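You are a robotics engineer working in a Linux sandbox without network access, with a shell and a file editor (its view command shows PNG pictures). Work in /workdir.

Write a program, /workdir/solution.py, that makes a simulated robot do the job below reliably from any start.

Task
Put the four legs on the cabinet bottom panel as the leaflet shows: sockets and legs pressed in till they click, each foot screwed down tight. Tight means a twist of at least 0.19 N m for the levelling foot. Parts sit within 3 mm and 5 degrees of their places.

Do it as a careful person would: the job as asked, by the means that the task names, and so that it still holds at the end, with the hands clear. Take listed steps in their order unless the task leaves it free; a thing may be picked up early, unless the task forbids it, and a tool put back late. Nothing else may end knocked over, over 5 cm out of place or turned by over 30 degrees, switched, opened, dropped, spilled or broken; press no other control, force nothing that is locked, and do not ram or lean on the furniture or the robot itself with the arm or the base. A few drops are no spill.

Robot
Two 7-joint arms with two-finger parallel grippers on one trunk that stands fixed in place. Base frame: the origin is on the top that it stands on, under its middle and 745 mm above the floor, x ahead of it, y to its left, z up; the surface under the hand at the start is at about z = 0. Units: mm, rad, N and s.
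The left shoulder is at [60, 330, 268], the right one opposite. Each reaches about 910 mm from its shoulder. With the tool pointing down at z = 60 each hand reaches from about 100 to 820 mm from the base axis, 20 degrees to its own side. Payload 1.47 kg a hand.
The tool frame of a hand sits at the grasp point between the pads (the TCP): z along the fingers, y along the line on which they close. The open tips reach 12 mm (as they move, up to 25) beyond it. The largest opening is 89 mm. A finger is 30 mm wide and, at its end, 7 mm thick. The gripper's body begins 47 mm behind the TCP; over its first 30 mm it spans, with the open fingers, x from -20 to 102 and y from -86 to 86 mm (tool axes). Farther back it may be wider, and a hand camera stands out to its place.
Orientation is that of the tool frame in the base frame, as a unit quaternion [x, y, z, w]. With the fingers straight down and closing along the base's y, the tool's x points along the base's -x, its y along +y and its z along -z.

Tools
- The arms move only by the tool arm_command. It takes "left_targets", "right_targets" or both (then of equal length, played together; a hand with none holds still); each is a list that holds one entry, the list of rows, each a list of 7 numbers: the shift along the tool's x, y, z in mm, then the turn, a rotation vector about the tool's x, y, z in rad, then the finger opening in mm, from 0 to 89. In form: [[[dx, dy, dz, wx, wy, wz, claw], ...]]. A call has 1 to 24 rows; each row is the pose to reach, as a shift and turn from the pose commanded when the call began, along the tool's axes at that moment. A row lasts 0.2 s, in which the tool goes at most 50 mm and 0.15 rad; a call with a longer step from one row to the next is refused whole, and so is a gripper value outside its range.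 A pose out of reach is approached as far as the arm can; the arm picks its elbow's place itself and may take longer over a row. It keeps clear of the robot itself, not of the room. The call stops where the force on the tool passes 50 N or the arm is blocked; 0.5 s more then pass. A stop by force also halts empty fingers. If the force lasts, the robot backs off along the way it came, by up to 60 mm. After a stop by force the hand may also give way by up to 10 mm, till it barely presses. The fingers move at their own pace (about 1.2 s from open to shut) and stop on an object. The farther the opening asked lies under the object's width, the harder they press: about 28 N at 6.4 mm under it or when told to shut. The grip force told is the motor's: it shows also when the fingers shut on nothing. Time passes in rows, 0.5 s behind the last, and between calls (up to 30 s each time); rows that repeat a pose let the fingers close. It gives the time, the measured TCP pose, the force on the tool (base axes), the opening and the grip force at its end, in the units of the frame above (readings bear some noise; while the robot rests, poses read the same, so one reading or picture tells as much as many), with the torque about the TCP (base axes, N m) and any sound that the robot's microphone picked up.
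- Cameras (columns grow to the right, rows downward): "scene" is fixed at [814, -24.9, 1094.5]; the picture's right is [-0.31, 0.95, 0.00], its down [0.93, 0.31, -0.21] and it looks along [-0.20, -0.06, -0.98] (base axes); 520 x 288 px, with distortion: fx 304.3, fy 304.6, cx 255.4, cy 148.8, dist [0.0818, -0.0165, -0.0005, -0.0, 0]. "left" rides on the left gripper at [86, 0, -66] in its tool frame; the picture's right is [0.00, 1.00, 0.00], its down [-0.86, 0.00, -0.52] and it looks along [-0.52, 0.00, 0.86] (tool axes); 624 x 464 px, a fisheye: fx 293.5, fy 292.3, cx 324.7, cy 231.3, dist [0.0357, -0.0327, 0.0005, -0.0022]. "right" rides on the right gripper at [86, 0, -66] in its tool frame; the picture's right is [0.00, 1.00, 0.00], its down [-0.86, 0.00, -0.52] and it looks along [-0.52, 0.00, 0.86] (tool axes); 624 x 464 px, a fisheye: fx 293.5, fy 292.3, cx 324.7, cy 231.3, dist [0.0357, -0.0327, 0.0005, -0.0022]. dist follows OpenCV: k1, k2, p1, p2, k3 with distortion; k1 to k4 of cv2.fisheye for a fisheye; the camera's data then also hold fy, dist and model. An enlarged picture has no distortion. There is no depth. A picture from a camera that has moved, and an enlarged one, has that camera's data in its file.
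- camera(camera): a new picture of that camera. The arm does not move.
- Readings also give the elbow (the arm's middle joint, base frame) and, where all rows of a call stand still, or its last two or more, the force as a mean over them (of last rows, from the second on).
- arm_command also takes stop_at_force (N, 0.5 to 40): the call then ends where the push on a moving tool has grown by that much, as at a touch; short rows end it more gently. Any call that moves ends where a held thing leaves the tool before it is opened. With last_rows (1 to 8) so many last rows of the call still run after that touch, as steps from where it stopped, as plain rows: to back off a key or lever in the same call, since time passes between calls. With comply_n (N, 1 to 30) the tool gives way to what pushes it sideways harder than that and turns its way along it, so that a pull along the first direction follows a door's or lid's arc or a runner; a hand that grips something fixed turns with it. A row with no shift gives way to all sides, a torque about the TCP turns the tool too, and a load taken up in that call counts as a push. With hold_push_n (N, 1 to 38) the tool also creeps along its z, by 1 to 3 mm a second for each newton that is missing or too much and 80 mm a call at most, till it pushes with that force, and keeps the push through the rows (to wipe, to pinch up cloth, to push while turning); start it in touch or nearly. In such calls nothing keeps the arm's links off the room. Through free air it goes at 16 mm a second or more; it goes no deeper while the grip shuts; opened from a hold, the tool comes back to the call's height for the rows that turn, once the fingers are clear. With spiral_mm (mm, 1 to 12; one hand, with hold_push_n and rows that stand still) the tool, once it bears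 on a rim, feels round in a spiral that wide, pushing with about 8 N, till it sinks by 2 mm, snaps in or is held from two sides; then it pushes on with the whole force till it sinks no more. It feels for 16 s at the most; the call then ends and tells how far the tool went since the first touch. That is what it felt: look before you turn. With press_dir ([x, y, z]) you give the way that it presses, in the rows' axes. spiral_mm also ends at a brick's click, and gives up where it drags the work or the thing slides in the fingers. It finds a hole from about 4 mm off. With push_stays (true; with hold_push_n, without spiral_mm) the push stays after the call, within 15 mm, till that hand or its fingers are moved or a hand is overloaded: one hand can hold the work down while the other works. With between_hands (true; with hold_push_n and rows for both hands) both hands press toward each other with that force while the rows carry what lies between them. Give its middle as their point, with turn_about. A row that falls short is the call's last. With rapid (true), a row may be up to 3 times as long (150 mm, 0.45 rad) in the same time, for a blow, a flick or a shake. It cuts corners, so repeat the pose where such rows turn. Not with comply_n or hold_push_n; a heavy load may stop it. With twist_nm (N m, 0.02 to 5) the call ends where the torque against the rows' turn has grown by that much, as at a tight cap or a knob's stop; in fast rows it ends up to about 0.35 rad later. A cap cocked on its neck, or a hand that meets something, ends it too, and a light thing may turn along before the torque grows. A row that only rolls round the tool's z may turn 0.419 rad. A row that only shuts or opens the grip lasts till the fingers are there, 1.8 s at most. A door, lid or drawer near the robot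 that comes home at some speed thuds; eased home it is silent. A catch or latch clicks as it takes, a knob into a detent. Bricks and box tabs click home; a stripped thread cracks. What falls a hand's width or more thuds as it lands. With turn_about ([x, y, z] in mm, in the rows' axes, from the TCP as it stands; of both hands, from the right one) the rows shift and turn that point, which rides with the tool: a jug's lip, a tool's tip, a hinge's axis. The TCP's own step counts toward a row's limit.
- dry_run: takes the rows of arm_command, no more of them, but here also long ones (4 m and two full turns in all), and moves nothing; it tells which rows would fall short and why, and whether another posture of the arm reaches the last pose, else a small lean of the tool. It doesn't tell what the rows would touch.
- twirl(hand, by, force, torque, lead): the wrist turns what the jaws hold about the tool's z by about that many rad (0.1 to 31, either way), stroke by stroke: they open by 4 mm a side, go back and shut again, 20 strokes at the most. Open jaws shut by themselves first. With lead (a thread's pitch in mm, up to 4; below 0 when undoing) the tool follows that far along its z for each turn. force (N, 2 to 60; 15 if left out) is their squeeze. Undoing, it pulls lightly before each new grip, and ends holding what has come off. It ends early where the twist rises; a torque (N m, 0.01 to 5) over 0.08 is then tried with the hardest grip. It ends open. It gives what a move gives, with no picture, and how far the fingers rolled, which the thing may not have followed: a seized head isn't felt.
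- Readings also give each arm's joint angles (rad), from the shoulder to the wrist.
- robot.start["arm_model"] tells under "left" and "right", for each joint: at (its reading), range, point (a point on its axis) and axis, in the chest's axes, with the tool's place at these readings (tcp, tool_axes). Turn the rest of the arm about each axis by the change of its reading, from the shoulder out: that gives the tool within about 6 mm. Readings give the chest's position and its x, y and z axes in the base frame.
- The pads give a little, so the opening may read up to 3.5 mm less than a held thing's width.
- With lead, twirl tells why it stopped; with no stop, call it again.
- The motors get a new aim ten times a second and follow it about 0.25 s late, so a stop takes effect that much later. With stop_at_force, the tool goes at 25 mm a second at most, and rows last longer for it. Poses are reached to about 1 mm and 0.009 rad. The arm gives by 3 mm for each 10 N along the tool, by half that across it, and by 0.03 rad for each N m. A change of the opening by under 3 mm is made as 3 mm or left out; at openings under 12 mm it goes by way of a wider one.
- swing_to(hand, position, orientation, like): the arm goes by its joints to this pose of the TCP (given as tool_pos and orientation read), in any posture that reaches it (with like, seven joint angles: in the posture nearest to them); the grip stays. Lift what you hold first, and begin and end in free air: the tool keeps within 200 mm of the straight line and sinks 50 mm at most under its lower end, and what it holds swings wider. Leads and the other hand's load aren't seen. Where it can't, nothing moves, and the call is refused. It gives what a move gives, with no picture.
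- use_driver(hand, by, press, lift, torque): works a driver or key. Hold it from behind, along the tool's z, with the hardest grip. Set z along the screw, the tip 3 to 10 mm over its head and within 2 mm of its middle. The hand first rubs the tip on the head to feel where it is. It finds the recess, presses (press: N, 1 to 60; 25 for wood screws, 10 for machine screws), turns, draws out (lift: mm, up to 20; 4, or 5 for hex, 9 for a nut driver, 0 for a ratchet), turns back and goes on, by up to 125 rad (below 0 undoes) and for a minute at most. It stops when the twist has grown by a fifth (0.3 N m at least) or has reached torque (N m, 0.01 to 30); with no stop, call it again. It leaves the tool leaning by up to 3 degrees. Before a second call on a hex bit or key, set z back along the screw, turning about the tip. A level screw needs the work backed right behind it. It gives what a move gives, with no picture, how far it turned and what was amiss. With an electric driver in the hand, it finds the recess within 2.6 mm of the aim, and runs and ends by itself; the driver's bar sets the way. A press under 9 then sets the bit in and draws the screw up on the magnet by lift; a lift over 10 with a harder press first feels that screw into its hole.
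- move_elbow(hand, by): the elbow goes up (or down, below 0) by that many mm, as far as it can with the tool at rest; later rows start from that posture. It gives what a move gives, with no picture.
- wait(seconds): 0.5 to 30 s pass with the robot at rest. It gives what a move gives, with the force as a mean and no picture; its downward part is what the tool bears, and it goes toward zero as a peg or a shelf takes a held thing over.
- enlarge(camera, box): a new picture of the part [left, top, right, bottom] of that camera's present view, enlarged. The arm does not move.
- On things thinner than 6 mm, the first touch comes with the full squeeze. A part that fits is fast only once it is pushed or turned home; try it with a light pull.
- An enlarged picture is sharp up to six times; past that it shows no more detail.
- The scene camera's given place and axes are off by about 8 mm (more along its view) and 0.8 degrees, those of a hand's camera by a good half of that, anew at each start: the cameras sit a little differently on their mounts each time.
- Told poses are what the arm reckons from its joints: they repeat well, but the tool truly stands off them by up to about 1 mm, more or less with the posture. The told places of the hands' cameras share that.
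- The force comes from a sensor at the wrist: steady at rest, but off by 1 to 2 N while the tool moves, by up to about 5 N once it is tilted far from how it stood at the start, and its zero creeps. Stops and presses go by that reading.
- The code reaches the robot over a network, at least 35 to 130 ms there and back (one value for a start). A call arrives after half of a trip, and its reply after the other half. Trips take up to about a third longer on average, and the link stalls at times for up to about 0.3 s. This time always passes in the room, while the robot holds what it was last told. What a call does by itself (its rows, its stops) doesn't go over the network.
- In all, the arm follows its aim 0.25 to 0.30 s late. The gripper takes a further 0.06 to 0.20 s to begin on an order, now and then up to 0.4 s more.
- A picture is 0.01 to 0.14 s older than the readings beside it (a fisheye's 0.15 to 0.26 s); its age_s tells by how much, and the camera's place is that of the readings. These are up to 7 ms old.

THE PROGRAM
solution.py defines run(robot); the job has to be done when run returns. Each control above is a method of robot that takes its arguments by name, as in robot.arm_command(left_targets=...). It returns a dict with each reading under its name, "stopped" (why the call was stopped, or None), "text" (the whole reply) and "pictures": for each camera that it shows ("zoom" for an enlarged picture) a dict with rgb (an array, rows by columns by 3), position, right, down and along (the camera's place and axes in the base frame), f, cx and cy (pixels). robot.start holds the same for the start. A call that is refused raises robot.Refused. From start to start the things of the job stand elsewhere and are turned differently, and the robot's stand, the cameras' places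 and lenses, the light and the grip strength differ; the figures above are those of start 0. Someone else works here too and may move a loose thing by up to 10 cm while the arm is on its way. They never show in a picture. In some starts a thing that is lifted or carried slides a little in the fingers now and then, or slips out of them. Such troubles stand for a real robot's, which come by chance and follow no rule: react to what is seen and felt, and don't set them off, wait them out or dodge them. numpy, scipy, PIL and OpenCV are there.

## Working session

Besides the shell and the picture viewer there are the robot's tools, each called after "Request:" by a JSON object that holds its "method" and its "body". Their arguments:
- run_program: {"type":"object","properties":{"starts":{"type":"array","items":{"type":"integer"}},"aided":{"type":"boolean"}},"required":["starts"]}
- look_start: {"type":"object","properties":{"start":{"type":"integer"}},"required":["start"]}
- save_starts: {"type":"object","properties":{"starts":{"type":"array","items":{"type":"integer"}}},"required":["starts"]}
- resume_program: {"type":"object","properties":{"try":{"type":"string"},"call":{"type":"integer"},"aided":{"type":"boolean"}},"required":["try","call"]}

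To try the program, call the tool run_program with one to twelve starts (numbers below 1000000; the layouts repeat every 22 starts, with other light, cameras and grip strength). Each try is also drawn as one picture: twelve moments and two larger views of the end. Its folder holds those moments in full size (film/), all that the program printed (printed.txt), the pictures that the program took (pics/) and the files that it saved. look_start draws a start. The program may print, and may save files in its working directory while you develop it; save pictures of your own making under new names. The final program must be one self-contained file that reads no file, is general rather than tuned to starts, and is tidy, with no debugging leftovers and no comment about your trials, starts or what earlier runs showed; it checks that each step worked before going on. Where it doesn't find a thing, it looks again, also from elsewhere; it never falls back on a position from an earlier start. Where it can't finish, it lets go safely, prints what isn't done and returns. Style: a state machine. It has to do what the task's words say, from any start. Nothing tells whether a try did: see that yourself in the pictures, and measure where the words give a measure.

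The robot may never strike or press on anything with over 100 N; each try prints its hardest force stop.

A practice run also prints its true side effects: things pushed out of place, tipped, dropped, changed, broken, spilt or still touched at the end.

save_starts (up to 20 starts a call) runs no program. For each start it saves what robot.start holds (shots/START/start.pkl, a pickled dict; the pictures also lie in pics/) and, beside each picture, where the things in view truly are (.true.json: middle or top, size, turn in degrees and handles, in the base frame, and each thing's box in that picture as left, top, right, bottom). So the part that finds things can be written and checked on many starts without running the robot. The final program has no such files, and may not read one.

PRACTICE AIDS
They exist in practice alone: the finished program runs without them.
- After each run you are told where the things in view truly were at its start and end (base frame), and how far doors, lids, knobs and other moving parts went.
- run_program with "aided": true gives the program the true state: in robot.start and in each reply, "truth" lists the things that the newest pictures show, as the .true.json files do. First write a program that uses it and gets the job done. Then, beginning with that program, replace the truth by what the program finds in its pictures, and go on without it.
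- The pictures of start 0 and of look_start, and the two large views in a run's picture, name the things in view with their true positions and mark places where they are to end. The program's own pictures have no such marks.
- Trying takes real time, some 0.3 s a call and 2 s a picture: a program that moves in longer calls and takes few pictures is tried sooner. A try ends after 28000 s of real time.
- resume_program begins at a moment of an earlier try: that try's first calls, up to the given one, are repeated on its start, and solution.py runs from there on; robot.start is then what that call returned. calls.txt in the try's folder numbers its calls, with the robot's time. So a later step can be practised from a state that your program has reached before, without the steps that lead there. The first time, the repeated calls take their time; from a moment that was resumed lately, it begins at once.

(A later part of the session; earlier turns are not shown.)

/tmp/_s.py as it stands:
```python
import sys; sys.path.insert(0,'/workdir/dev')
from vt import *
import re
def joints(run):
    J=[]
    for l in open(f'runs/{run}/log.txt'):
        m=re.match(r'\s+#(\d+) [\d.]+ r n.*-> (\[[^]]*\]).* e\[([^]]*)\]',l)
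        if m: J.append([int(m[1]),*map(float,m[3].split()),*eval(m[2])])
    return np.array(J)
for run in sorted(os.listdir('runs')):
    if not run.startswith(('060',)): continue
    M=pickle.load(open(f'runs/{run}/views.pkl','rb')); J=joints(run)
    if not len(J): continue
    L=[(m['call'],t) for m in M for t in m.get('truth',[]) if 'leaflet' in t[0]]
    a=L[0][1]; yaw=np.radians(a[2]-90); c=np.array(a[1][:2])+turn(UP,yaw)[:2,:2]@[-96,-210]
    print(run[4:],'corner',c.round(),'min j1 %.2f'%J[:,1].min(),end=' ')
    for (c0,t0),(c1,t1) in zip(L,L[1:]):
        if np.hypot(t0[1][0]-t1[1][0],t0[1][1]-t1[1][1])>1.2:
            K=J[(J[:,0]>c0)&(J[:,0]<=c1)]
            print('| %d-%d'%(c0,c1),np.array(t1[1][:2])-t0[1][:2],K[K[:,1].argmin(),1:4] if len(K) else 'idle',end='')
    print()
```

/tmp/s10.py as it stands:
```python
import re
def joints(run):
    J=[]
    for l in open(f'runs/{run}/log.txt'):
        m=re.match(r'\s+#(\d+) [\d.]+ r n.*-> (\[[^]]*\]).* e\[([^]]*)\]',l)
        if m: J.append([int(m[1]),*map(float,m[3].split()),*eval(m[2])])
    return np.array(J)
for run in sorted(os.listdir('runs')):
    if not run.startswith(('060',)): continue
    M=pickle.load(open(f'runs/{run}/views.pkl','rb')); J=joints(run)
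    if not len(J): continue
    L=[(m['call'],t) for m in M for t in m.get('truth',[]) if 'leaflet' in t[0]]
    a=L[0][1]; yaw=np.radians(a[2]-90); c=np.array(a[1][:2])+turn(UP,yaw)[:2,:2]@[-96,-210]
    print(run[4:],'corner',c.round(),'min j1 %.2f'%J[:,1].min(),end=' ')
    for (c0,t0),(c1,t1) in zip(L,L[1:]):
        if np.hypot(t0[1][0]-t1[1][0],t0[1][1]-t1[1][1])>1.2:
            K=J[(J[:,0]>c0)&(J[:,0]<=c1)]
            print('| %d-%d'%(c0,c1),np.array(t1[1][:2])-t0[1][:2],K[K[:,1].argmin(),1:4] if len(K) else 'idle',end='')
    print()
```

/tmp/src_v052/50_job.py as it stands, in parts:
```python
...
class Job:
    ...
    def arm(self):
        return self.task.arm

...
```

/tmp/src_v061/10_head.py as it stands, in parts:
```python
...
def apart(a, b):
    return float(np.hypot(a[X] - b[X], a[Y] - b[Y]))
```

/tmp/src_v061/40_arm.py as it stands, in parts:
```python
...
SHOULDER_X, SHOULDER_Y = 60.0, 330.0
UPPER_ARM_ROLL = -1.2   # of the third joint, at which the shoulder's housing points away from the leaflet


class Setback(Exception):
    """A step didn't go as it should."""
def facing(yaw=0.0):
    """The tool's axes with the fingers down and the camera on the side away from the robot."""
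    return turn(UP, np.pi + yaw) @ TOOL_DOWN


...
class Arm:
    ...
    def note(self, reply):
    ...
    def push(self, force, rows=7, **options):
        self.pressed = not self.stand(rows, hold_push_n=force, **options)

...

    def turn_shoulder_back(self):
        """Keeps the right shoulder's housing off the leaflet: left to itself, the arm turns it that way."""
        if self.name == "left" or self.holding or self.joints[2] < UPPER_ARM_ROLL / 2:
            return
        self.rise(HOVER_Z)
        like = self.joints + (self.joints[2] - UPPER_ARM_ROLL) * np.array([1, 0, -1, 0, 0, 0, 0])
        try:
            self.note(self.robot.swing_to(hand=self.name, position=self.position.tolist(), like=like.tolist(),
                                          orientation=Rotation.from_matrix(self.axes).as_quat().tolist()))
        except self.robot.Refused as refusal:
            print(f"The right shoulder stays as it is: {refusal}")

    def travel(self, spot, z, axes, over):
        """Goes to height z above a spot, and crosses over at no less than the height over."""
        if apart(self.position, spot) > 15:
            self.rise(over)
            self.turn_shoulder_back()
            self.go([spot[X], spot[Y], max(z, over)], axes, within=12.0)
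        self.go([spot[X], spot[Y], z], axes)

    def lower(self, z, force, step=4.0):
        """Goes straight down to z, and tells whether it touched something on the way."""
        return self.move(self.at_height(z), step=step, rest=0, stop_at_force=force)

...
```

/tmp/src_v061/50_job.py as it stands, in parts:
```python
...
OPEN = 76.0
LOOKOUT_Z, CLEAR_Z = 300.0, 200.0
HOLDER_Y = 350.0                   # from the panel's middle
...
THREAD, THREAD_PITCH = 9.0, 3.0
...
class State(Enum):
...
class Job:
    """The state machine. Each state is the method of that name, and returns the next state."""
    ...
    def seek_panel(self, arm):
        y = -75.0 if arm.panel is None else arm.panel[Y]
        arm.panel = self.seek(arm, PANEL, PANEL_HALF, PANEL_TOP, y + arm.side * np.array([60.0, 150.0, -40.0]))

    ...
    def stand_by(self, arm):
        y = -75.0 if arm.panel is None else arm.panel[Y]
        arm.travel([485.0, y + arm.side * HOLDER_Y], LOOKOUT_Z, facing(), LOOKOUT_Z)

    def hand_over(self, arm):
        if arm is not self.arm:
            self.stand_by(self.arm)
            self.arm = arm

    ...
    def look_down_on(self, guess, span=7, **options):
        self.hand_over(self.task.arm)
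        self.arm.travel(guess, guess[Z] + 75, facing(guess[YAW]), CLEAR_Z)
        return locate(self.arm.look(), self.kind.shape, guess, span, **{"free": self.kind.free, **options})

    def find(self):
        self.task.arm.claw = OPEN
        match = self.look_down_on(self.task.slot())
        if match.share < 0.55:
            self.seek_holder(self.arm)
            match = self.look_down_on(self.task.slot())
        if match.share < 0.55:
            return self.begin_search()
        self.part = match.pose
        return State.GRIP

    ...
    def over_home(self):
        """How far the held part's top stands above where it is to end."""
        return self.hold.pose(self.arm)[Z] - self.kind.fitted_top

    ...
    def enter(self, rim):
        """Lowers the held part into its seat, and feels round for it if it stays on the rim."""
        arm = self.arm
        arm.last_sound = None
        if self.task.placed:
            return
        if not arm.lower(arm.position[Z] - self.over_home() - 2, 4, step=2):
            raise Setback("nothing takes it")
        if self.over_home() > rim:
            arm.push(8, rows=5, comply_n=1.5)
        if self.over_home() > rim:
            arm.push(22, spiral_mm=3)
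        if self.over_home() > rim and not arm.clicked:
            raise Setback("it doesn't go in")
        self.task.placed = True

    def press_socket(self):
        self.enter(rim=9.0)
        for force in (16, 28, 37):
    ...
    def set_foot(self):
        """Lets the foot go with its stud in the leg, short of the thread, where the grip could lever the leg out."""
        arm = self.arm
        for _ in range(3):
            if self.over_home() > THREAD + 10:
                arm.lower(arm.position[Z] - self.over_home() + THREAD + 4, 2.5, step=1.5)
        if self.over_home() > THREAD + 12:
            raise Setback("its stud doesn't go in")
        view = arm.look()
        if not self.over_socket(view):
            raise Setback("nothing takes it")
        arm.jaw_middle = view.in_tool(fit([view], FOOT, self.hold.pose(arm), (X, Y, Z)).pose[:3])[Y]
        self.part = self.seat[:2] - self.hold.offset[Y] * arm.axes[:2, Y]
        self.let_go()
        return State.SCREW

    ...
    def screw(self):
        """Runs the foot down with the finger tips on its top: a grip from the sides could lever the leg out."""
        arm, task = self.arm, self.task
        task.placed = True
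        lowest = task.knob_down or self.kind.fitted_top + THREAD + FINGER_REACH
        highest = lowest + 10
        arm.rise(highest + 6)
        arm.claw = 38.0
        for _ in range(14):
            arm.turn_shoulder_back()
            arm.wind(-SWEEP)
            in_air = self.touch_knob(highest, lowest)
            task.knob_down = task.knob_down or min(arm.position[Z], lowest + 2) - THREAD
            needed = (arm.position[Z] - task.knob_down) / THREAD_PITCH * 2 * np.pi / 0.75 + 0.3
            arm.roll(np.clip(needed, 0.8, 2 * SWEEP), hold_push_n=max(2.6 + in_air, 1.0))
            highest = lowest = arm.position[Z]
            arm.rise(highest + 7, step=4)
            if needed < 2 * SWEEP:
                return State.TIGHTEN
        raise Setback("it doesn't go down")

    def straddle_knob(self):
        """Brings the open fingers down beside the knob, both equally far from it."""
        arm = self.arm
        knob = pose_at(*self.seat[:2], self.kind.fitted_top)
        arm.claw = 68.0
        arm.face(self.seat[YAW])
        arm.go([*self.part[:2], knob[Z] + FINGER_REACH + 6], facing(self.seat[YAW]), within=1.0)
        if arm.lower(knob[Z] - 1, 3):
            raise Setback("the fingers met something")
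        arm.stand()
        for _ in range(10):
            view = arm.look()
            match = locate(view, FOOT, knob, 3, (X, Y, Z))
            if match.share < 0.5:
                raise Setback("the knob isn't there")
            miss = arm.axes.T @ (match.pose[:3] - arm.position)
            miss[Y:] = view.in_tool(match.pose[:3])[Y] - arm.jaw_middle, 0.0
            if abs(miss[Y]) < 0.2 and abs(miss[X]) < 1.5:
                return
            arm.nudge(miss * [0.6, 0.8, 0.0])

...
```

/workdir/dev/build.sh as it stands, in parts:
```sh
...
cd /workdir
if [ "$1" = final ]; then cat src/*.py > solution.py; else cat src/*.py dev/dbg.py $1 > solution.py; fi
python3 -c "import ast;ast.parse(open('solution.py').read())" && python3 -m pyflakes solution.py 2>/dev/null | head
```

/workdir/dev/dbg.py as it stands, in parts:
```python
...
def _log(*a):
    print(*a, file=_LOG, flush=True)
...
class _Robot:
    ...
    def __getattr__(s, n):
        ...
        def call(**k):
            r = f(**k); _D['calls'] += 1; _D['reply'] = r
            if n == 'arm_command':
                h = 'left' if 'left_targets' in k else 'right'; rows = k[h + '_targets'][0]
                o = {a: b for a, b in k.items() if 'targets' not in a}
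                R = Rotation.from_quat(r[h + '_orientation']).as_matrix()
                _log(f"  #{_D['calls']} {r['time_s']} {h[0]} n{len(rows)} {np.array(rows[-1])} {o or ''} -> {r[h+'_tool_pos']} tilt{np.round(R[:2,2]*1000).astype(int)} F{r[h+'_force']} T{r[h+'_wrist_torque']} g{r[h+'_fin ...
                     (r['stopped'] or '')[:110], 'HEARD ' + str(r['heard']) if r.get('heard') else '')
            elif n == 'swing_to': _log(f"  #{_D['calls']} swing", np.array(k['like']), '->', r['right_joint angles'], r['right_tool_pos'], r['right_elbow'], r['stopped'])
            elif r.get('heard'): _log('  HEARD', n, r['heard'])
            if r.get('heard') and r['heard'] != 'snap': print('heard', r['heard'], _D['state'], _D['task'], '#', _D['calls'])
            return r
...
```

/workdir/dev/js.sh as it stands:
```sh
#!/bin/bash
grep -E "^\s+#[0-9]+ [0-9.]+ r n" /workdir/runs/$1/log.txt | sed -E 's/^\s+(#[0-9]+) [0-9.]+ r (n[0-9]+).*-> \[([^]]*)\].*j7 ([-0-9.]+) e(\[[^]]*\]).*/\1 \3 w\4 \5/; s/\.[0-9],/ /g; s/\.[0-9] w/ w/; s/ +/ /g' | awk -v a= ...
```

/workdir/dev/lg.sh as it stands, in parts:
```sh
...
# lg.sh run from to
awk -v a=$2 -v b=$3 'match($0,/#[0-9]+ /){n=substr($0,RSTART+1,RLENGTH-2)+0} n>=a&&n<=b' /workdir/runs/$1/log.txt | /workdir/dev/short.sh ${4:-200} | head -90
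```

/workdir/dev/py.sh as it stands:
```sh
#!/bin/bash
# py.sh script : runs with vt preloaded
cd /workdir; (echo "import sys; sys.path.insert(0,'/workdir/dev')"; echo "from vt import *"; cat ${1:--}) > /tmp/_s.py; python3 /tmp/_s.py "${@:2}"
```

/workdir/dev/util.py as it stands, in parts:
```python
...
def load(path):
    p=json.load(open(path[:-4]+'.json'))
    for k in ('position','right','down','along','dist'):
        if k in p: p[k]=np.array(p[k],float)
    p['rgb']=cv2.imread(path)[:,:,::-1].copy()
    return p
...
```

```bash
cd /workdir; cat > dev/post.py <<'E'
import numpy as np, pickle, json, sys
np.set_printoptions(precision=2,suppress=True,linewidth=220)
def rod(a,t):
    K=np.array([[0,-a[2],a[1]],[a[2],0,-a[0]],[-a[1],a[0],0]]); return np.eye(3)+np.sin(t)*K+(1-np.cos(t))*K@K
class M:
    def __init__(s,m):
        s.a=np.array(m['axis'],float); s.a/=np.linalg.norm(s.a,axis=1)[:,None]; s.p=np.array(m['point'],float); s.q0=np.array(m['at']); s.tcp=np.array(m['tcp']); s.R=np.array(m['tool_axes']).T
    def fk(s,q):
        R=np.eye(3); t=np.zeros(3); ax=np.zeros((7,3)); pt=np.zeros((7,3))
        for i in range(7):
            ax[i]=R@s.a[i]; pt[i]=R@s.p[i]+t; Ri=rod(s.a[i],q[i]-s.q0[i]); t=t+R@(s.p[i]-Ri@s.p[i]); R=R@Ri
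        tcp=R@s.tcp+t
        return tcp+[0,0,267.9],R@s.R,np.c_[np.cross(ax,tcp-pt)/1000,ax].T,pt+[0,0,267.9]
    def step(s,q,p,R,n=2,fix=None):
        for _ in range(n):
            t,Rm,J,_=s.fk(q); D=R@Rm.T
            e=np.r_[(p-t)/1000,np.array([D[2,1]-D[1,2],D[0,2]-D[2,0],D[1,0]-D[0,1]])/2]
            e*=min(1,.05/(np.linalg.norm(e[:3])+1e-9))
            if fix is not None: J=J.copy(); J[:,fix]=0
            q=q+J.T@np.linalg.solve(J@J.T+1e-7*np.eye(6),e)
        return q
def Rz(y): return rod([0,0,1.],y)@np.diag([1.,-1,-1])
def layout(s):
    t=json.load(open(f'/workdir/shots/{s}/pics/000_scene.true.json')); t=t if isinstance(t,list) else t['things']
    H=sorted([x for x in t if 'holder' in x['name']],key=lambda x:-x['centre'][1]); P=[x for x in t if 'panel' in x['name']][0]; L=[x for x in t if 'leaflet' in x['name']][0]
    return H,P,L,pickle.load(open(f'/workdir/shots/{s}/start.pkl','rb'))
class Sim:
    def __init__(s,lay,name,policy):
        H,P,L,st=layout(lay); s.side=1 if name=='left' else -1; s.m=M(st['arm_model'][name]); s.q=np.array(st[name+'_joint angles']); s.H=H[name!='left']; s.P=np.array(P['centre']); s.policy=policy
        s.p,R,_,_=s.m.fk(s.q); s.yaw=np.arctan2(R[1,0],R[0,0]); s.trace=[]; s.marks=[]; s.swings=0; s.tag='cal'
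    def go(s,p=None,yaw=None):
        p=s.p if p is None else np.array(p,float); yaw=s.yaw if yaw is None else yaw
        n=int(max(np.linalg.norm(p-s.p)/12,abs(yaw-s.yaw)/.25))+1
        for i in range(1,n+1):
            s.q=s.m.step(s.q,s.p+(p-s.p)*i/n,Rz(s.yaw+(yaw-s.yaw)*i/n)); s.trace.append((s.tag,s.q))
        s.p,s.yaw=p,yaw
    def z(s,z): s.go([s.p[0],s.p[1],z])
    def travel(s,xy,z,over,free=True):
        if np.hypot(*(s.p[:2]-xy[:2]))>15:
            if s.p[2]<over: s.z(over)
            if free: s.policy(s,'travel')
            s.go([xy[0],xy[1],max(z,over)])
        s.go([xy[0],xy[1],z])
    def wind(s,w): s.go(yaw=s.yaw-(w+s.side*s.q[6]))
    def face(s):
        w=-s.side*s.q[6]; d=(s.yaw+np.pi)%(2*np.pi)-np.pi; w2=(w+d+np.pi)%(2*np.pi)-np.pi; s.wind(w2); s.yaw=(s.yaw+np.pi)%(2*np.pi)-np.pi
    def set_j3(s,j3):
        s.swings+=1
        az=np.arctan2(s.p[1]-330*s.side,s.p[0]-60); q=np.array([az,0.1,0,2,0,1.1,s.q[6]]); q=s.m.step(q,s.p,Rz(s.yaw),25,fix=2)
        for v in np.linspace(0,j3,8): q[2]=v; q=s.m.step(q,s.p,Rz(s.yaw),4,fix=2)
        s.q=q
    def mark(s,what):
        J=s.m.fk(s.q)[2]; P=np.linalg.pinv(J); s.marks.append((what,s.q.copy(),np.linalg.norm(P[:,:3],2)))
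    def job(s):
        side=s.side; s.face(); py=s.P[1]; s.policy(s,'start')
        s.travel(np.array([485,-75+side*350]),300,300); s.travel(np.array([485,-75+side*60]),300,300)
        for z in (200,130): s.travel(np.array([485,py+side*(300-z)]),z,200)
        s.travel(np.array([485,py+side*170]),260,260)
        for w in (-2.35,-.78,.78,2.35): s.wind(w)
        s.face(); s.travel(np.array([485,py+side*350]),300,300)
        hy=np.radians(s.H['yaw']-90); R=rod([0,0,1.],hy)[:2,:2]
        for kind,sx,top,gz,aim,end_z in (('S',95,50,53,130,47),('L',-95,111,100,240,120),('F',0,48.5,49,215,163)):
            for end in (1,-1):
                s.tag=kind+('far' if end>0 else 'near')
                slot=np.array(s.H['centre'][:2])+R@[sx,-end*side*46]; seat=np.array([s.P[0]+end*80,py+side*170])
                s.travel(slot,top+75,200); s.policy(s,'slot'); s.z(gz); s.mark('grip'+s.tag); s.travel(seat,aim,max(aim,170),False); s.z(end_z); s.mark(s.tag)
                if kind=='F':
                    s.z(185)
                    for k in range(4):
                        s.policy(s,'screw'); s.wind(-2.35); s.go(yaw=s.yaw-(4.7 if k<3 else 3.9))
                    s.face(); s.policy(s,'tighten'); s.z(149); s.mark('T'+s.tag)
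                s.z(end_z+70)
            s.travel(np.array([485,py+side*350]),300,300)
        return s
def report(title,policy,names=('right',),lays=range(22)):
    for name in names:
        S=[Sim(l,name,policy).job() for l in lays]
        print(title,name,'min j1',np.array([min(q[0] for t,q in s.trace) for s in S]))
        print('   worst gain',np.array([max(m[2] for m in s.marks if not m[0].startswith('grip')) for s in S]).round(1))
        print('   max |j3| at work',np.array([max(abs(m[1][2]) for m in s.marks if not m[0].startswith('grip')) for s in S]).round(1),'swings',np.mean([s.swings for s in S]),flush=True)
    return S
if __name__=='__main__':
    S=report('none',lambda s,w:None,('left','right'))
    for k in (0,8,12):
        for m in S[k].marks: print(k,m[0],m[1],round(m[2],1))
E
time python3 dev/post.py
```

```text
none left min j1 [-0.01  0.    0.12  0.54 -0.01  0.09  0.07  0.05 -0.03  0.26 -0.02  0.33  0.14 -0.04 -0.06  0.12 -0.01 -0.04  0.5   0.12 -0.02  0.08]
   worst gain [ 6.   7.2  6.   6.5  6.   6.   6.   6.   7.3  6.1  6.   6.9  6.   5.5  6.5  6.   6.   6.1 10.8  6.4  5.5  6. ]
   max |j3| at work [0.3 0.4 0.1 0.5 0.3 0.2 0.2 0.2 0.5 0.2 0.3 0.4 0.1 0.2 0.4 0.1 0.3 0.3 0.8 0.2 0.1 0.2] swings 0.0
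none right min j1 [ 0.38 -0.38  0.32  0.24 -0.1   0.19  0.28  0.34 -0.21  0.36  0.25  0.5   0.22  0.57  0.16  0.34  0.23  0.26  0.21  0.15  0.59  0.33]
   worst gain [12.7  5.8  9.7  8.1  5.4  7.5  9.3 10.7  7.  10.9  8.4  7.6  7.8  9.6 10.6 11.7  7.9  8.6  5.8 10.5  9.4 10.1]
   max |j3| at work [0.8 0.2 0.6 0.5 0.1 0.5 0.6 0.7 0.3 0.7 0.5 0.6 0.5 0.8 0.7 0.8 0.5 0.6 0.2 0.6 0.8 0.7] swings 0.0
0 gripSfar [ 0.54  0.55 -0.7   1.98  0.5   0.78 -0.44] 6.1
0 Sfar [ 0.79  0.51 -0.65  2.05  0.46  0.73 -0.15] 6.1
0 gripSnear [ 0.38  0.63 -0.72  1.88  0.55  0.84 -0.63] 6.2
0 Snear [ 0.98 -0.   -0.74  2.66 -0.01  0.48  0.25] 12.7
0 gripLfar [ 0.78 -0.37 -1.01  2.66 -0.47  0.75  0.16] 10.2
0 Lfar [ 0.89  0.37 -0.78  2.02  0.34  0.88 -0.07] 7.0
0 gripLnear [ 0.79 -0.29 -1.24  2.55 -0.42  0.74 -0.11] 14.3
0 Lnear [ 0.84 -0.26 -0.6   2.6  -0.21  0.76  0.4 ] 7.1
0 gripFfar [ 0.71  0.3  -0.82  2.37  0.39  0.6  -0.42] 9.2
0 Ffar [ 0.92  0.29 -0.81  1.97  0.25  0.98 -0.01] 7.4
0 TFfar [ 0.82  0.29 -0.7   1.99  0.23  0.94  0.  ] 6.8
0 gripFnear [ 0.46  0.39 -0.79  2.26  0.46  0.65 -0.66] 7.7
0 Fnear [ 0.78 -0.35 -0.53  2.54 -0.22  0.91  0.42] 6.1
0 TFnear [ 0.71 -0.31 -0.46  2.56 -0.18  0.86  0.38] 6.0
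8 gripSfar [ 0.02  0.56 -0.37  1.86  0.28  0.78 -0.5 ] 5.9
8 Sfar [ 0.27  0.41 -0.3   2.1   0.19  0.66 -0.17] 5.4
8 gripSnear [-0.11  0.64 -0.42  1.73  0.33  0.84 -0.68] 6.3
8 Snear [ 0.28 -0.03 -0.33  2.7  -0.02  0.48 -0.03] 7.0
8 gripLfar [ 0.15 -0.12 -0.58  2.56 -0.1   0.68 -0.35] 7.5
8 Lfar [ 0.29  0.26 -0.34  2.06  0.12  0.84 -0.11] 5.5
8 gripLnear [ 0.05  0.03 -0.69  2.42  0.03  0.7  -0.66] 8.3
8 Lnear [ 0.21 -0.25 -0.26  2.64 -0.09  0.75  0.03] 5.6
8 gripFfar [ 0.08  0.32 -0.43  2.25  0.23  0.62 -0.52] 5.8
8 Ffar [ 0.29  0.2  -0.34  2.01  0.08  0.95 -0.09] 5.6
8 TFfar [ 0.27  0.21 -0.32  2.02  0.08  0.91 -0.09] 5.6
8 gripFnear [-0.08  0.41 -0.47  2.12  0.3   0.67 -0.75] 5.7
8 Fnear [ 0.2  -0.35 -0.24  2.58 -0.1   0.9   0.04] 5.3
8 TFnear [ 0.17 -0.32 -0.21  2.6  -0.09  0.85  0.02] 5.3
12 gripSfar [ 0.38  0.48 -0.49  2.02  0.33  0.73 -0.32] 5.8
12 Sfar [ 0.58  0.45 -0.42  2.06  0.28  0.69 -0.03] 5.6
12 gripSnear [ 0.24  0.54 -0.54  1.94  0.39  0.77 -0.53] 5.9
12 Snear [ 0.67 -0.   -0.43  2.66 -0.    0.48  0.24] 7.8
12 gripLfar [ 0.5  -0.3  -0.68  2.69 -0.29  0.7   0.07] 8.0
12 Lfar [ 0.62  0.3  -0.48  2.02  0.18  0.86  0.04] 5.9
12 gripLnear [ 0.43 -0.22 -0.85  2.61 -0.26  0.7  -0.21] 9.9
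12 Lnear [ 0.58 -0.22 -0.35  2.61 -0.11  0.75  0.33] 5.8
12 gripFfar [ 0.47  0.22 -0.57  2.4   0.22  0.57 -0.28] 7.5
12 Ffar [ 0.63  0.23 -0.49  1.98  0.13  0.96  0.07] 6.1
12 TFfar [ 0.59  0.25 -0.45  1.99  0.13  0.93  0.07] 5.9
12 gripFnear [ 0.31  0.29 -0.62  2.32  0.3   0.6  -0.54] 7.2
12 Fnear [ 0.57 -0.32 -0.32  2.54 -0.13  0.9   0.34] 5.4
12 TFnear [ 0.52 -0.28 -0.28  2.57 -0.1   0.85  0.32] 5.3
real	0m16.778s
user	0m16.112s
sys	0m0.110s
```

```bash
cd /workdir; sed -i "s/('060',)/('058','059')/" /tmp/s10.py; dev/py.sh /tmp/s10.py; dev/js.sh 059_start50 0 620 5; dev/js.sh 059_start52 0 620 8
```

```text
start100 corner [ 141. -397.] min j1 -0.20 
start101 corner [ 107. -280.] min j1 -0.05 
start102 corner [  72. -238.] min j1 -0.32 | 389-451 [ 1. 12.] [-0.07  0.17  0.15]| 464-467 [3. 9.] [-0.17  0.14 -0.26]| 467-470 [1. 3.] [-0.19  0.3  -0.23]| 479-516 [ 6. -1.] [-0.32 -0.39  0.4 ]
start103 corner [  91. -271.] min j1 -0.20 
start104 corner [ 106. -254.] min j1 -0.19 
start105 corner [ 137. -415.] min j1 -0.21 
start106 corner [  83. -240.] min j1 -0.06 
start107 corner [  84. -257.] min j1 -0.32 | 524-561 [ 5. -2.] [-0.32 -0.39  0.4 ]
start60 corner [ 106. -254.] min j1 -0.21 
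start62 corner [  83. -240.] min j1 -0.07 
start102 corner [  72. -238.] min j1 -0.29 | 466-469 [1. 8.] [-0.07  0.14 -0.36]| 469-472 [ 1. 11.] [-0.1   0.3  -0.32]| 481-518 [ 9. -3.] [-0.29 -0.38  0.38]
start43 corner [  66. -244.] min j1 -0.17 | 533-569 [ 8. -4.] [-0.17 -0.35  0.4 ]
start50 corner [  65. -216.] min j1 -0.22 | 486-497 [2. 0.] [-0.06  0.29 -0.28]| 505-548 [ 9. -2.] [-0.22 -0.39  0.44]
start52 corner [  96. -260.] min j1 -0.38 | 491-531 [ 2. -1.] [-0.38 -0.38  0.32]
#33 479 -181 200 w0.36 [0.93 -0.06 -0.58];  #40 480 -249 260 w-2.20 [1.38 -0.36 -1.06];  #48 480 -249 260 w2.33 [0.76 -0.19 -0.53];  #102 580 -386 198 w-0.42 [0.74 0.33 -0.94];  
#109 581 -385 83 w-0.54 [0.63 0.51 -0.80];  #116 565 -244 56 w-0.19 [0.88 0.53 -0.76];  #121 560 -244 106 w-0.10 [0.93 0.41 -0.81];  #128 589 -476 84 w-0.73 [0.44 0.60 -0.81];  
#134 405 -243 170 w0.49 [0.95 -0.39 -0.68];  #141 405 -244 46 w0.24 [1.07 0.01 -0.83];  #147 404 -245 300 w0.51 [0.96 -0.52 -0.57];  #197 391 -405 100 w0.10 [0.85 -0.43 -1.11];  
#204 564 -244 146 w-0.07 [0.98 0.35 -0.89];  #210 564 -244 145 w-0.06 [0.98 0.35 -0.88];  #216 565 -244 119 w-0.09 [0.94 0.39 -0.83];  #222 399 -496 186 w-0.13 [0.68 -0.53 -1.04];  
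#229 401 -497 239 w-0.13 [0.66 -0.57 -0.95];  #237 405 -245 121 w0.42 [0.86 -0.26 -0.62];  #242 404 -245 205 w0.45 [0.81 -0.42 -0.53];  #399 486 -395 82 w-0.47 [0.87 0.22 -1.02];  
#405 564 -244 215 w0.01 [1.02 0.24 -0.93];  #413 563 -243 199 w-0.01 [1.03 0.27 -0.94];  #418 564 -245 188 w2.26 [1.17 0.36 -1.12];  #423 564 -244 186 w2.45 [0.96 0.27 -0.86];  
#428 564 -243 185 w-2.27 [0.38 0.19 -0.23];  #433 565 -245 183 w-2.27 [0.24 0.18 -0.08];  #438 564 -244 181 w2.38 [0.57 0.20 -0.43];  #443 565 -244 180 w2.37 [0.48 0.20 -0.34];  
#448 564 -244 179 w-0.05 [0.24 0.19 -0.08];  #455 564 -244 149 w0.15 [0.25 0.23 -0.09];  #465 563 -243 148 w0.15 [0.25 0.23 -0.09];  #473 564 -244 149 w0.15 [0.25 0.23 -0.09];  
#478 564 -244 149 w0.34 [0.27 0.23 -0.11];  #483 564 -245 210 w0.46 [0.28 0.15 -0.12];  #490 495 -486 83 w-0.53 [-0.04 0.21 -0.31];  #496 404 -245 214 w0.24 [0.23 -0.38 0.01];  
#502 405 -245 181 w0.24 [0.22 -0.35 0.02];  #509 404 -244 197 w-2.20 [0.63 -0.40 -0.36];  #514 404 -244 186 w-2.09 [0.58 -0.38 -0.31];  #519 403 -244 185 w-2.09 [0.55 -0.38 -0.29];  
#524 405 -244 183 w-2.09 [0.54 -0.37 -0.28];  #529 404 -245 184 w-2.09 [0.53 -0.37 -0.27];  #534 404 -245 182 w-2.09 [0.52 -0.37 -0.26];  #539 404 -244 181 w-2.09 [0.52 -0.37 -0.26];  
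#544 404 -244 181 w0.22 [0.14 -0.36 0.11];  #551 404 -245 149 w0.21 [0.13 -0.28 0.10];  #556 404 -244 149 w0.35 [0.12 -0.28 0.13];  #561 403 -245 148 w0.21 [0.14 -0.28 0.10];  
#568 405 -244 150 w0.21 [0.14 -0.28 0.10];  #573 405 -245 210 w0.30 [0.12 -0.37 0.11];  
#38 481 -338 260 w-2.13 [1.30 -0.50 -1.13];  #50 481 -338 259 w0.14 [0.84 -0.26 -0.79];  #115 591 -503 83 w-0.60 [0.41 0.67 -0.85];  #124 566 -344 66 w-0.40 [0.77 0.52 -0.85];  
#133 565 -346 121 w-0.32 [0.81 0.40 -0.91];  #144 582 -596 169 w-0.69 [0.24 0.63 -0.92];  #154 405 -345 53 w0.10 [0.98 -0.11 -1.05];  #207 403 -483 200 w0.01 [0.54 -0.45 -0.88];  
#218 564 -345 146 w-0.23 [0.74 0.30 -0.82];  #227 564 -346 205 w-0.15 [0.74 0.20 -0.83];  #238 405 -344 239 w0.20 [0.57 -0.51 -0.53];  #248 406 -345 205 w0.19 [0.55 -0.47 -0.55];  
#413 496 -493 79 w-0.53 [0.48 0.33 -0.86];  #424 564 -346 199 w-2.30 [0.48 0.16 -0.55];  #432 565 -345 180 w2.43 [0.74 0.24 -0.83];  #440 564 -346 184 w-2.27 [0.18 0.16 -0.22];  
#448 564 -346 182 w2.37 [0.38 0.18 -0.43];  #456 564 -346 150 w-0.06 [0.13 0.20 -0.17];  #467 565 -346 150 w0.08 [0.14 0.21 -0.18];  #475 564 -346 225 w-0.04 [0.13 0.12 -0.17];  
#486 405 -345 214 w0.00 [0.08 -0.41 -0.12];  #497 405 -345 188 w2.22 [-0.29 -0.39 0.23];  #505 405 -346 180 w-2.08 [0.41 -0.40 -0.43];  #513 405 -346 183 w-2.09 [0.38 -0.41 -0.41];  
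#521 405 -346 174 w2.36 [-0.38 -0.37 0.32];  #529 404 -345 149 w-0.03 [0.01 -0.31 -0.06];  #538 404 -345 149 w0.12 [-0.01 -0.31 -0.04];  
```

```bash
cd /workdir; cat > /tmp/k2.py <<'E'
import sys; sys.path.insert(0,'/workdir/dev')
from post import *
print([layout(s)[3]['right_tool_pos'] for s in (12,9)])
def pol(J3):
    def f(s,w):
        if w=='travel' and abs(s.p[0]-485)<1 and s.p[2]==300 and abs(s.p[1]-s.P[1]-s.side*350)<1 and s.tag!='cal' or w=='travel' and s.tag=='Fnear' and s.p[0]>550:
            p=s.p.copy(); s.go([485,s.P[1]+s.side*350,300]); s.set_j3(J3)
        if w=='start': s.travel(np.array([485,-75+s.side*350]),300,300); s.set_j3(J3)
    return f
for J3 in (-.4,-.55,-.7):
    S=report(J3,pol(J3))
    for k in (2,8):
        print('  ',k,' '.join('%s[%.2f %.2f %.2f]%.0f'%(m[0],*m[1][:3],m[2]) for m in S[k].marks))
report(0,pol(0),('left',))
E
python3 /tmp/k2.py
```

```text
[[388.7, -250.9, 335.1], [418.2, -198.4, 282.3]]
-0.4 right min j1 [ 0.04 -0.29  0.04  0.04  0.04  0.04  0.04  0.04 -0.3   0.04  0.04  0.21  0.04  0.21 -0.14  0.04  0.04  0.04  0.21 -0.14  0.21  0.04]
   worst gain [5.9 6.3 5.9 5.9 5.9 5.9 5.9 5.9 6.3 5.9 5.9 5.9 5.9 5.9 6.1 5.9 5.9 5.9 5.9 6.1 5.9 5.9]
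   max |j3| at work [0.2 0.2 0.2 0.2 0.2 0.2 0.2 0.2 0.2 0.2 0.2 0.3 0.2 0.3 0.2 0.2 0.2 0.2 0.3 0.2 0.3 0.2] swings 5.0
   2 gripSfar[0.21 0.44 -0.31]5 Sfar[0.39 0.42 -0.23]5 gripSnear[0.08 0.50 -0.37]6 Snear[0.43 -0.00 -0.19]6 gripLfar[0.21 -0.25 -0.37]6 Lfar[0.34 0.27 -0.18]5 gripLnear[0.11 -0.17 -0.52]7 Lnear[0.30 -0.21 -0.06]5 gripFfar[0.24 0.20 -0.34]6 Ffar[0.38 0.21 -0.23]6 TFfar[0.37 0.23 -0.22]5 gripFnear[0.13 0.26 -0.44]6 Fnear[0.37 -0.30 -0.13]5 TFnear[0.35 -0.28 -0.11]5
   8 gripSfar[-0.04 0.54 -0.30]6 Sfar[0.19 0.40 -0.23]5 gripSnear[-0.17 0.63 -0.35]6 Snear[0.19 -0.03 -0.23]6 gripLfar[-0.02 -0.10 -0.41]6 Lfar[0.13 0.25 -0.17]5 gripLnear[-0.13 0.02 -0.51]7 Lnear[0.05 -0.25 -0.10]5 gripFfar[-0.03 0.30 -0.33]5 Ffar[0.18 0.19 -0.22]5 TFfar[0.17 0.21 -0.21]5 gripFnear[-0.15 0.40 -0.40]6 Fnear[0.12 -0.34 -0.16]5 TFnear[0.10 -0.31 -0.14]5
-0.55 right min j1 [ 0.18 -0.24  0.18  0.18  0.09  0.18  0.18  0.18 -0.16  0.18  0.18  0.38  0.18  0.38 -0.01  0.17  0.18  0.18  0.25 -0.01  0.38  0.18]
   worst gain [7.2 7.7 7.2 7.2 7.2 7.2 7.2 7.2 7.7 7.2 7.2 6.5 7.2 6.5 7.4 7.2 7.3 7.2 6.5 7.5 6.5 7.2]
   max |j3| at work [0.4 0.4 0.4 0.4 0.4 0.4 0.4 0.4 0.4 0.4 0.4 0.4 0.4 0.4 0.4 0.4 0.4 0.4 0.4 0.4 0.4 0.4] swings 5.0
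   2 gripSfar[0.33 0.47 -0.45]6 Sfar[0.53 0.44 -0.37]6 gripSnear[0.20 0.53 -0.50]6 Snear[0.60 -0.00 -0.36]7 gripLfar[0.36 -0.27 -0.53]7 Lfar[0.49 0.28 -0.34]6 gripLnear[0.27 -0.19 -0.69]8 Lnear[0.45 -0.22 -0.21]5 gripFfar[0.39 0.21 -0.49]7 Ffar[0.54 0.22 -0.39]6 TFfar[0.51 0.24 -0.37]6 gripFnear[0.27 0.29 -0.58]7 Fnear[0.52 -0.31 -0.28]5 TFnear[0.48 -0.28 -0.24]5
   8 gripSfar[0.07 0.57 -0.43]6 Sfar[0.33 0.42 -0.36]5 gripSnear[-0.07 0.66 -0.47]6 Snear[0.35 -0.03 -0.40]8 gripLfar[0.13 -0.11 -0.56]7 Lfar[0.27 0.26 -0.32]5 gripLnear[0.03 0.03 -0.67]8 Lnear[0.19 -0.25 -0.24]6 gripFfar[0.10 0.32 -0.46]6 Ffar[0.32 0.20 -0.37]6 TFfar[0.30 0.22 -0.35]6 gripFnear[-0.03 0.42 -0.52]6 Fnear[0.25 -0.35 -0.29]5 TFnear[0.21 -0.32 -0.26]5
-0.7 right min j1 [ 0.29 -0.24  0.31  0.31  0.09  0.31  0.29  0.3  -0.15  0.31  0.31  0.54  0.31  0.52  0.12  0.28  0.29  0.31  0.25  0.12  0.54  0.31]
   worst gain [9.4 9.8 9.3 9.3 9.3 9.3 9.4 9.4 9.9 9.3 9.3 8.3 9.3 8.3 9.5 9.4 9.5 9.3 8.3 9.6 8.3 9.3]
   max |j3| at work [0.6 0.6 0.6 0.6 0.6 0.6 0.6 0.6 0.6 0.6 0.6 0.6 0.6 0.6 0.6 0.6 0.6 0.6 0.6 0.6 0.6 0.6] swings 5.0
   2 gripSfar[0.45 0.50 -0.58]6 Sfar[0.66 0.47 -0.51]6 gripSnear[0.31 0.56 -0.62]6 Snear[0.79 -0.00 -0.55]9 gripLfar[0.51 -0.30 -0.68]8 Lfar[0.63 0.30 -0.49]6 gripLnear[0.44 -0.22 -0.86]10 Lnear[0.59 -0.22 -0.35]6 gripFfar[0.54 0.23 -0.64]8 Ffar[0.70 0.24 -0.57]6 TFfar[0.65 0.26 -0.52]6 gripFnear[0.40 0.32 -0.71]8 Fnear[0.67 -0.33 -0.42]6 TFnear[0.61 -0.29 -0.36]6
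   8 gripSfar[0.17 0.60 -0.54]6 Sfar[0.45 0.44 -0.50]6 gripSnear[0.02 0.69 -0.58]6 Snear[0.53 -0.04 -0.58]10 gripLfar[0.29 -0.13 -0.72]9 Lfar[0.41 0.28 -0.46]6 gripLnear[0.19 0.03 -0.83]10 Lnear[0.33 -0.26 -0.38]6 gripFfar[0.23 0.34 -0.58]7 Ffar[0.47 0.21 -0.53]6 TFfar[0.43 0.23 -0.49]6 gripFnear[0.07 0.45 -0.63]6 Fnear[0.39 -0.37 -0.42]6 TFnear[0.33 -0.33 -0.37]6
0 left min j1 [-0.03  0.13 -0.03 -0.03 -0.03 -0.04 -0.03 -0.03  0.09 -0.03 -0.04 -0.23 -0.03 -0.22  0.04 -0.03 -0.03 -0.04 -0.22  0.03 -0.23 -0.03]
   worst gain [6.  7.1 6.  6.1 6.  6.1 6.  6.1 7.1 6.  6.1 6.2 6.  6.2 6.5 6.1 6.1 6.1 6.2 6.5 6.2 6.1]
   max |j3| at work [0.4 0.3 0.4 0.4 0.4 0.4 0.4 0.4 0.3 0.4 0.4 0.4 0.4 0.4 0.3 0.4 0.4 0.4 0.4 0.3 0.4 0.4] swings 5.0
```

```bash
cd /workdir; python3 - <<'E'
def sub(p,old,new):
    s=open(p).read(); assert s.count(old)==1,(p,old); open(p,'w').write(s.replace(old,new))
A='src/40_arm.py'; J='src/50_job.py'
sub(A,'''UPPER_ARM_ROLL = -1.2   # of the third joint, at which the shoulder's housing points away from the leaflet
''','''UPPER_ARM_ROLL = {"left": 0.0, "right": -0.65}   # of the third joint
''')
s=open(A).read(); a=s.index('    def turn_shoulder_back'); b=s.index('    def travel')
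s=s[:a]+'''    def settle(self):
        """Takes the working posture. Rolled less, the right shoulder's housing brushes the leaflet;
        rolled much more, an arm can't press smoothly at the panel's near corners."""
        roll = UPPER_ARM_ROLL[self.name]
        if abs(self.joints[2] - roll) < 0.15:
            return
        heading = float(np.arctan2(*(self.position[:2] - self.shoulder)[::-1]))
        try:
            self.note(self.robot.swing_to(hand=self.name, position=self.position.tolist(),
                                          orientation=Rotation.from_matrix(self.axes).as_quat().tolist(),
                                          like=[heading - roll, 0.0, roll, 2.0, 0.0, 1.15, heading]))
        except self.robot.Refused as refusal:
            print(f"The {self.name} arm keeps its posture: {refusal}")

'''+s[b:]
s=s.replace("            self.turn_shoulder_back()\n",""); open(A,'w').write(s)
sub(J,"            arm.turn_shoulder_back()\n","")
sub(J,'''        arm.travel([485.0, y + arm.side * HOLDER_Y], LOOKOUT_Z, facing(), LOOKOUT_Z)
''','''        arm.travel([485.0, y + arm.side * HOLDER_Y], LOOKOUT_Z, facing(), LOOKOUT_Z)
        arm.settle()
''')
sub(J,'''        self.task.arm.claw = OPEN
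        match = self.look_down_on(self.task.slot())
''','''        self.hand_over(self.task.arm)
        self.stand_by(self.arm)
        self.arm.claw = OPEN
        match = self.look_down_on(self.task.slot())
''')
sub(J,'''        arm = self.arm
        arm.last_sound = None
        if self.task.placed:
            return
        if not arm.lower(arm.position[Z] - self.over_home() - 2, 4, step=2):
            raise Setback("nothing takes it")
        if self.over_home() > rim:
            arm.push(8, rows=5, comply_n=1.5)
        if self.over_home() > rim:
            arm.push(22, spiral_mm=3)
        if self.over_home() > rim and not arm.clicked:
            raise Setback("it doesn't go in")
        self.task.placed = True
''','''        arm = self.arm
        if self.task.placed:
            return
        arm.last_sound = None
        if not arm.lower(arm.position[Z] - self.over_home() - 2, 4, step=2):
            raise Setback("nothing takes it")
        try:
            if self.over_home() > rim:
                arm.push(8, rows=5, comply_n=1.5)
            if self.over_home() > rim:
                arm.push(22, spiral_mm=3)
        finally:
            self.task.placed = self.over_home() <= rim or arm.clicked
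        if not self.task.placed:
            raise Setback("it doesn't go in")
''')
sub(J,'''        for _ in range(3):
            if self.over_home() > THREAD + 10:
                arm.lower(arm.position[Z] - self.over_home() + THREAD + 4, 2.5, step=1.5)
''','''        for _ in range(2):
            if self.over_home() > THREAD + 10:
                arm.lower(arm.position[Z] - self.over_home() + THREAD + 4, 2.5, step=1.5)
        if self.over_home() > THREAD + 12:
            arm.push(4, spiral_mm=2.5)
''')
sub(J,'''        if match.share < 0.5:
            self.seek_panel(arm)
            self.seat, home''','''        if match.share < 0.5 or apart(match.pose, home) > 3:
            self.seek_panel(arm)
            self.seat, home''')
sub('dev/dbg.py',"r['right_joint angles'], r['right_tool_pos'], r['right_elbow'], r['stopped'])","r[k['hand']+'_joint angles'], r[k['hand']+'_tool_pos'], r[k['hand']+'_elbow'], r['stopped'])")
E
cat > dev/stud_off.py <<'E'
_align = Job.align
_k = [0]
def _align2(self):
    s = _align(self)
    if s is State.SET_FOOT:
        _k[0] += 1; a = _k[0] * 1.3; d = 1.8 + 0.4 * (_k[0] % 3)
        self.arm.go(self.arm.position + [d * np.cos(a), d * np.sin(a), 0], within=0.5); _log('     offset', d, a)
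    return s
Job.align = _align2
E
dev/build.sh dev/stud_off.py; awk 'length>120' src/*.py
```

```text
(no output)
```

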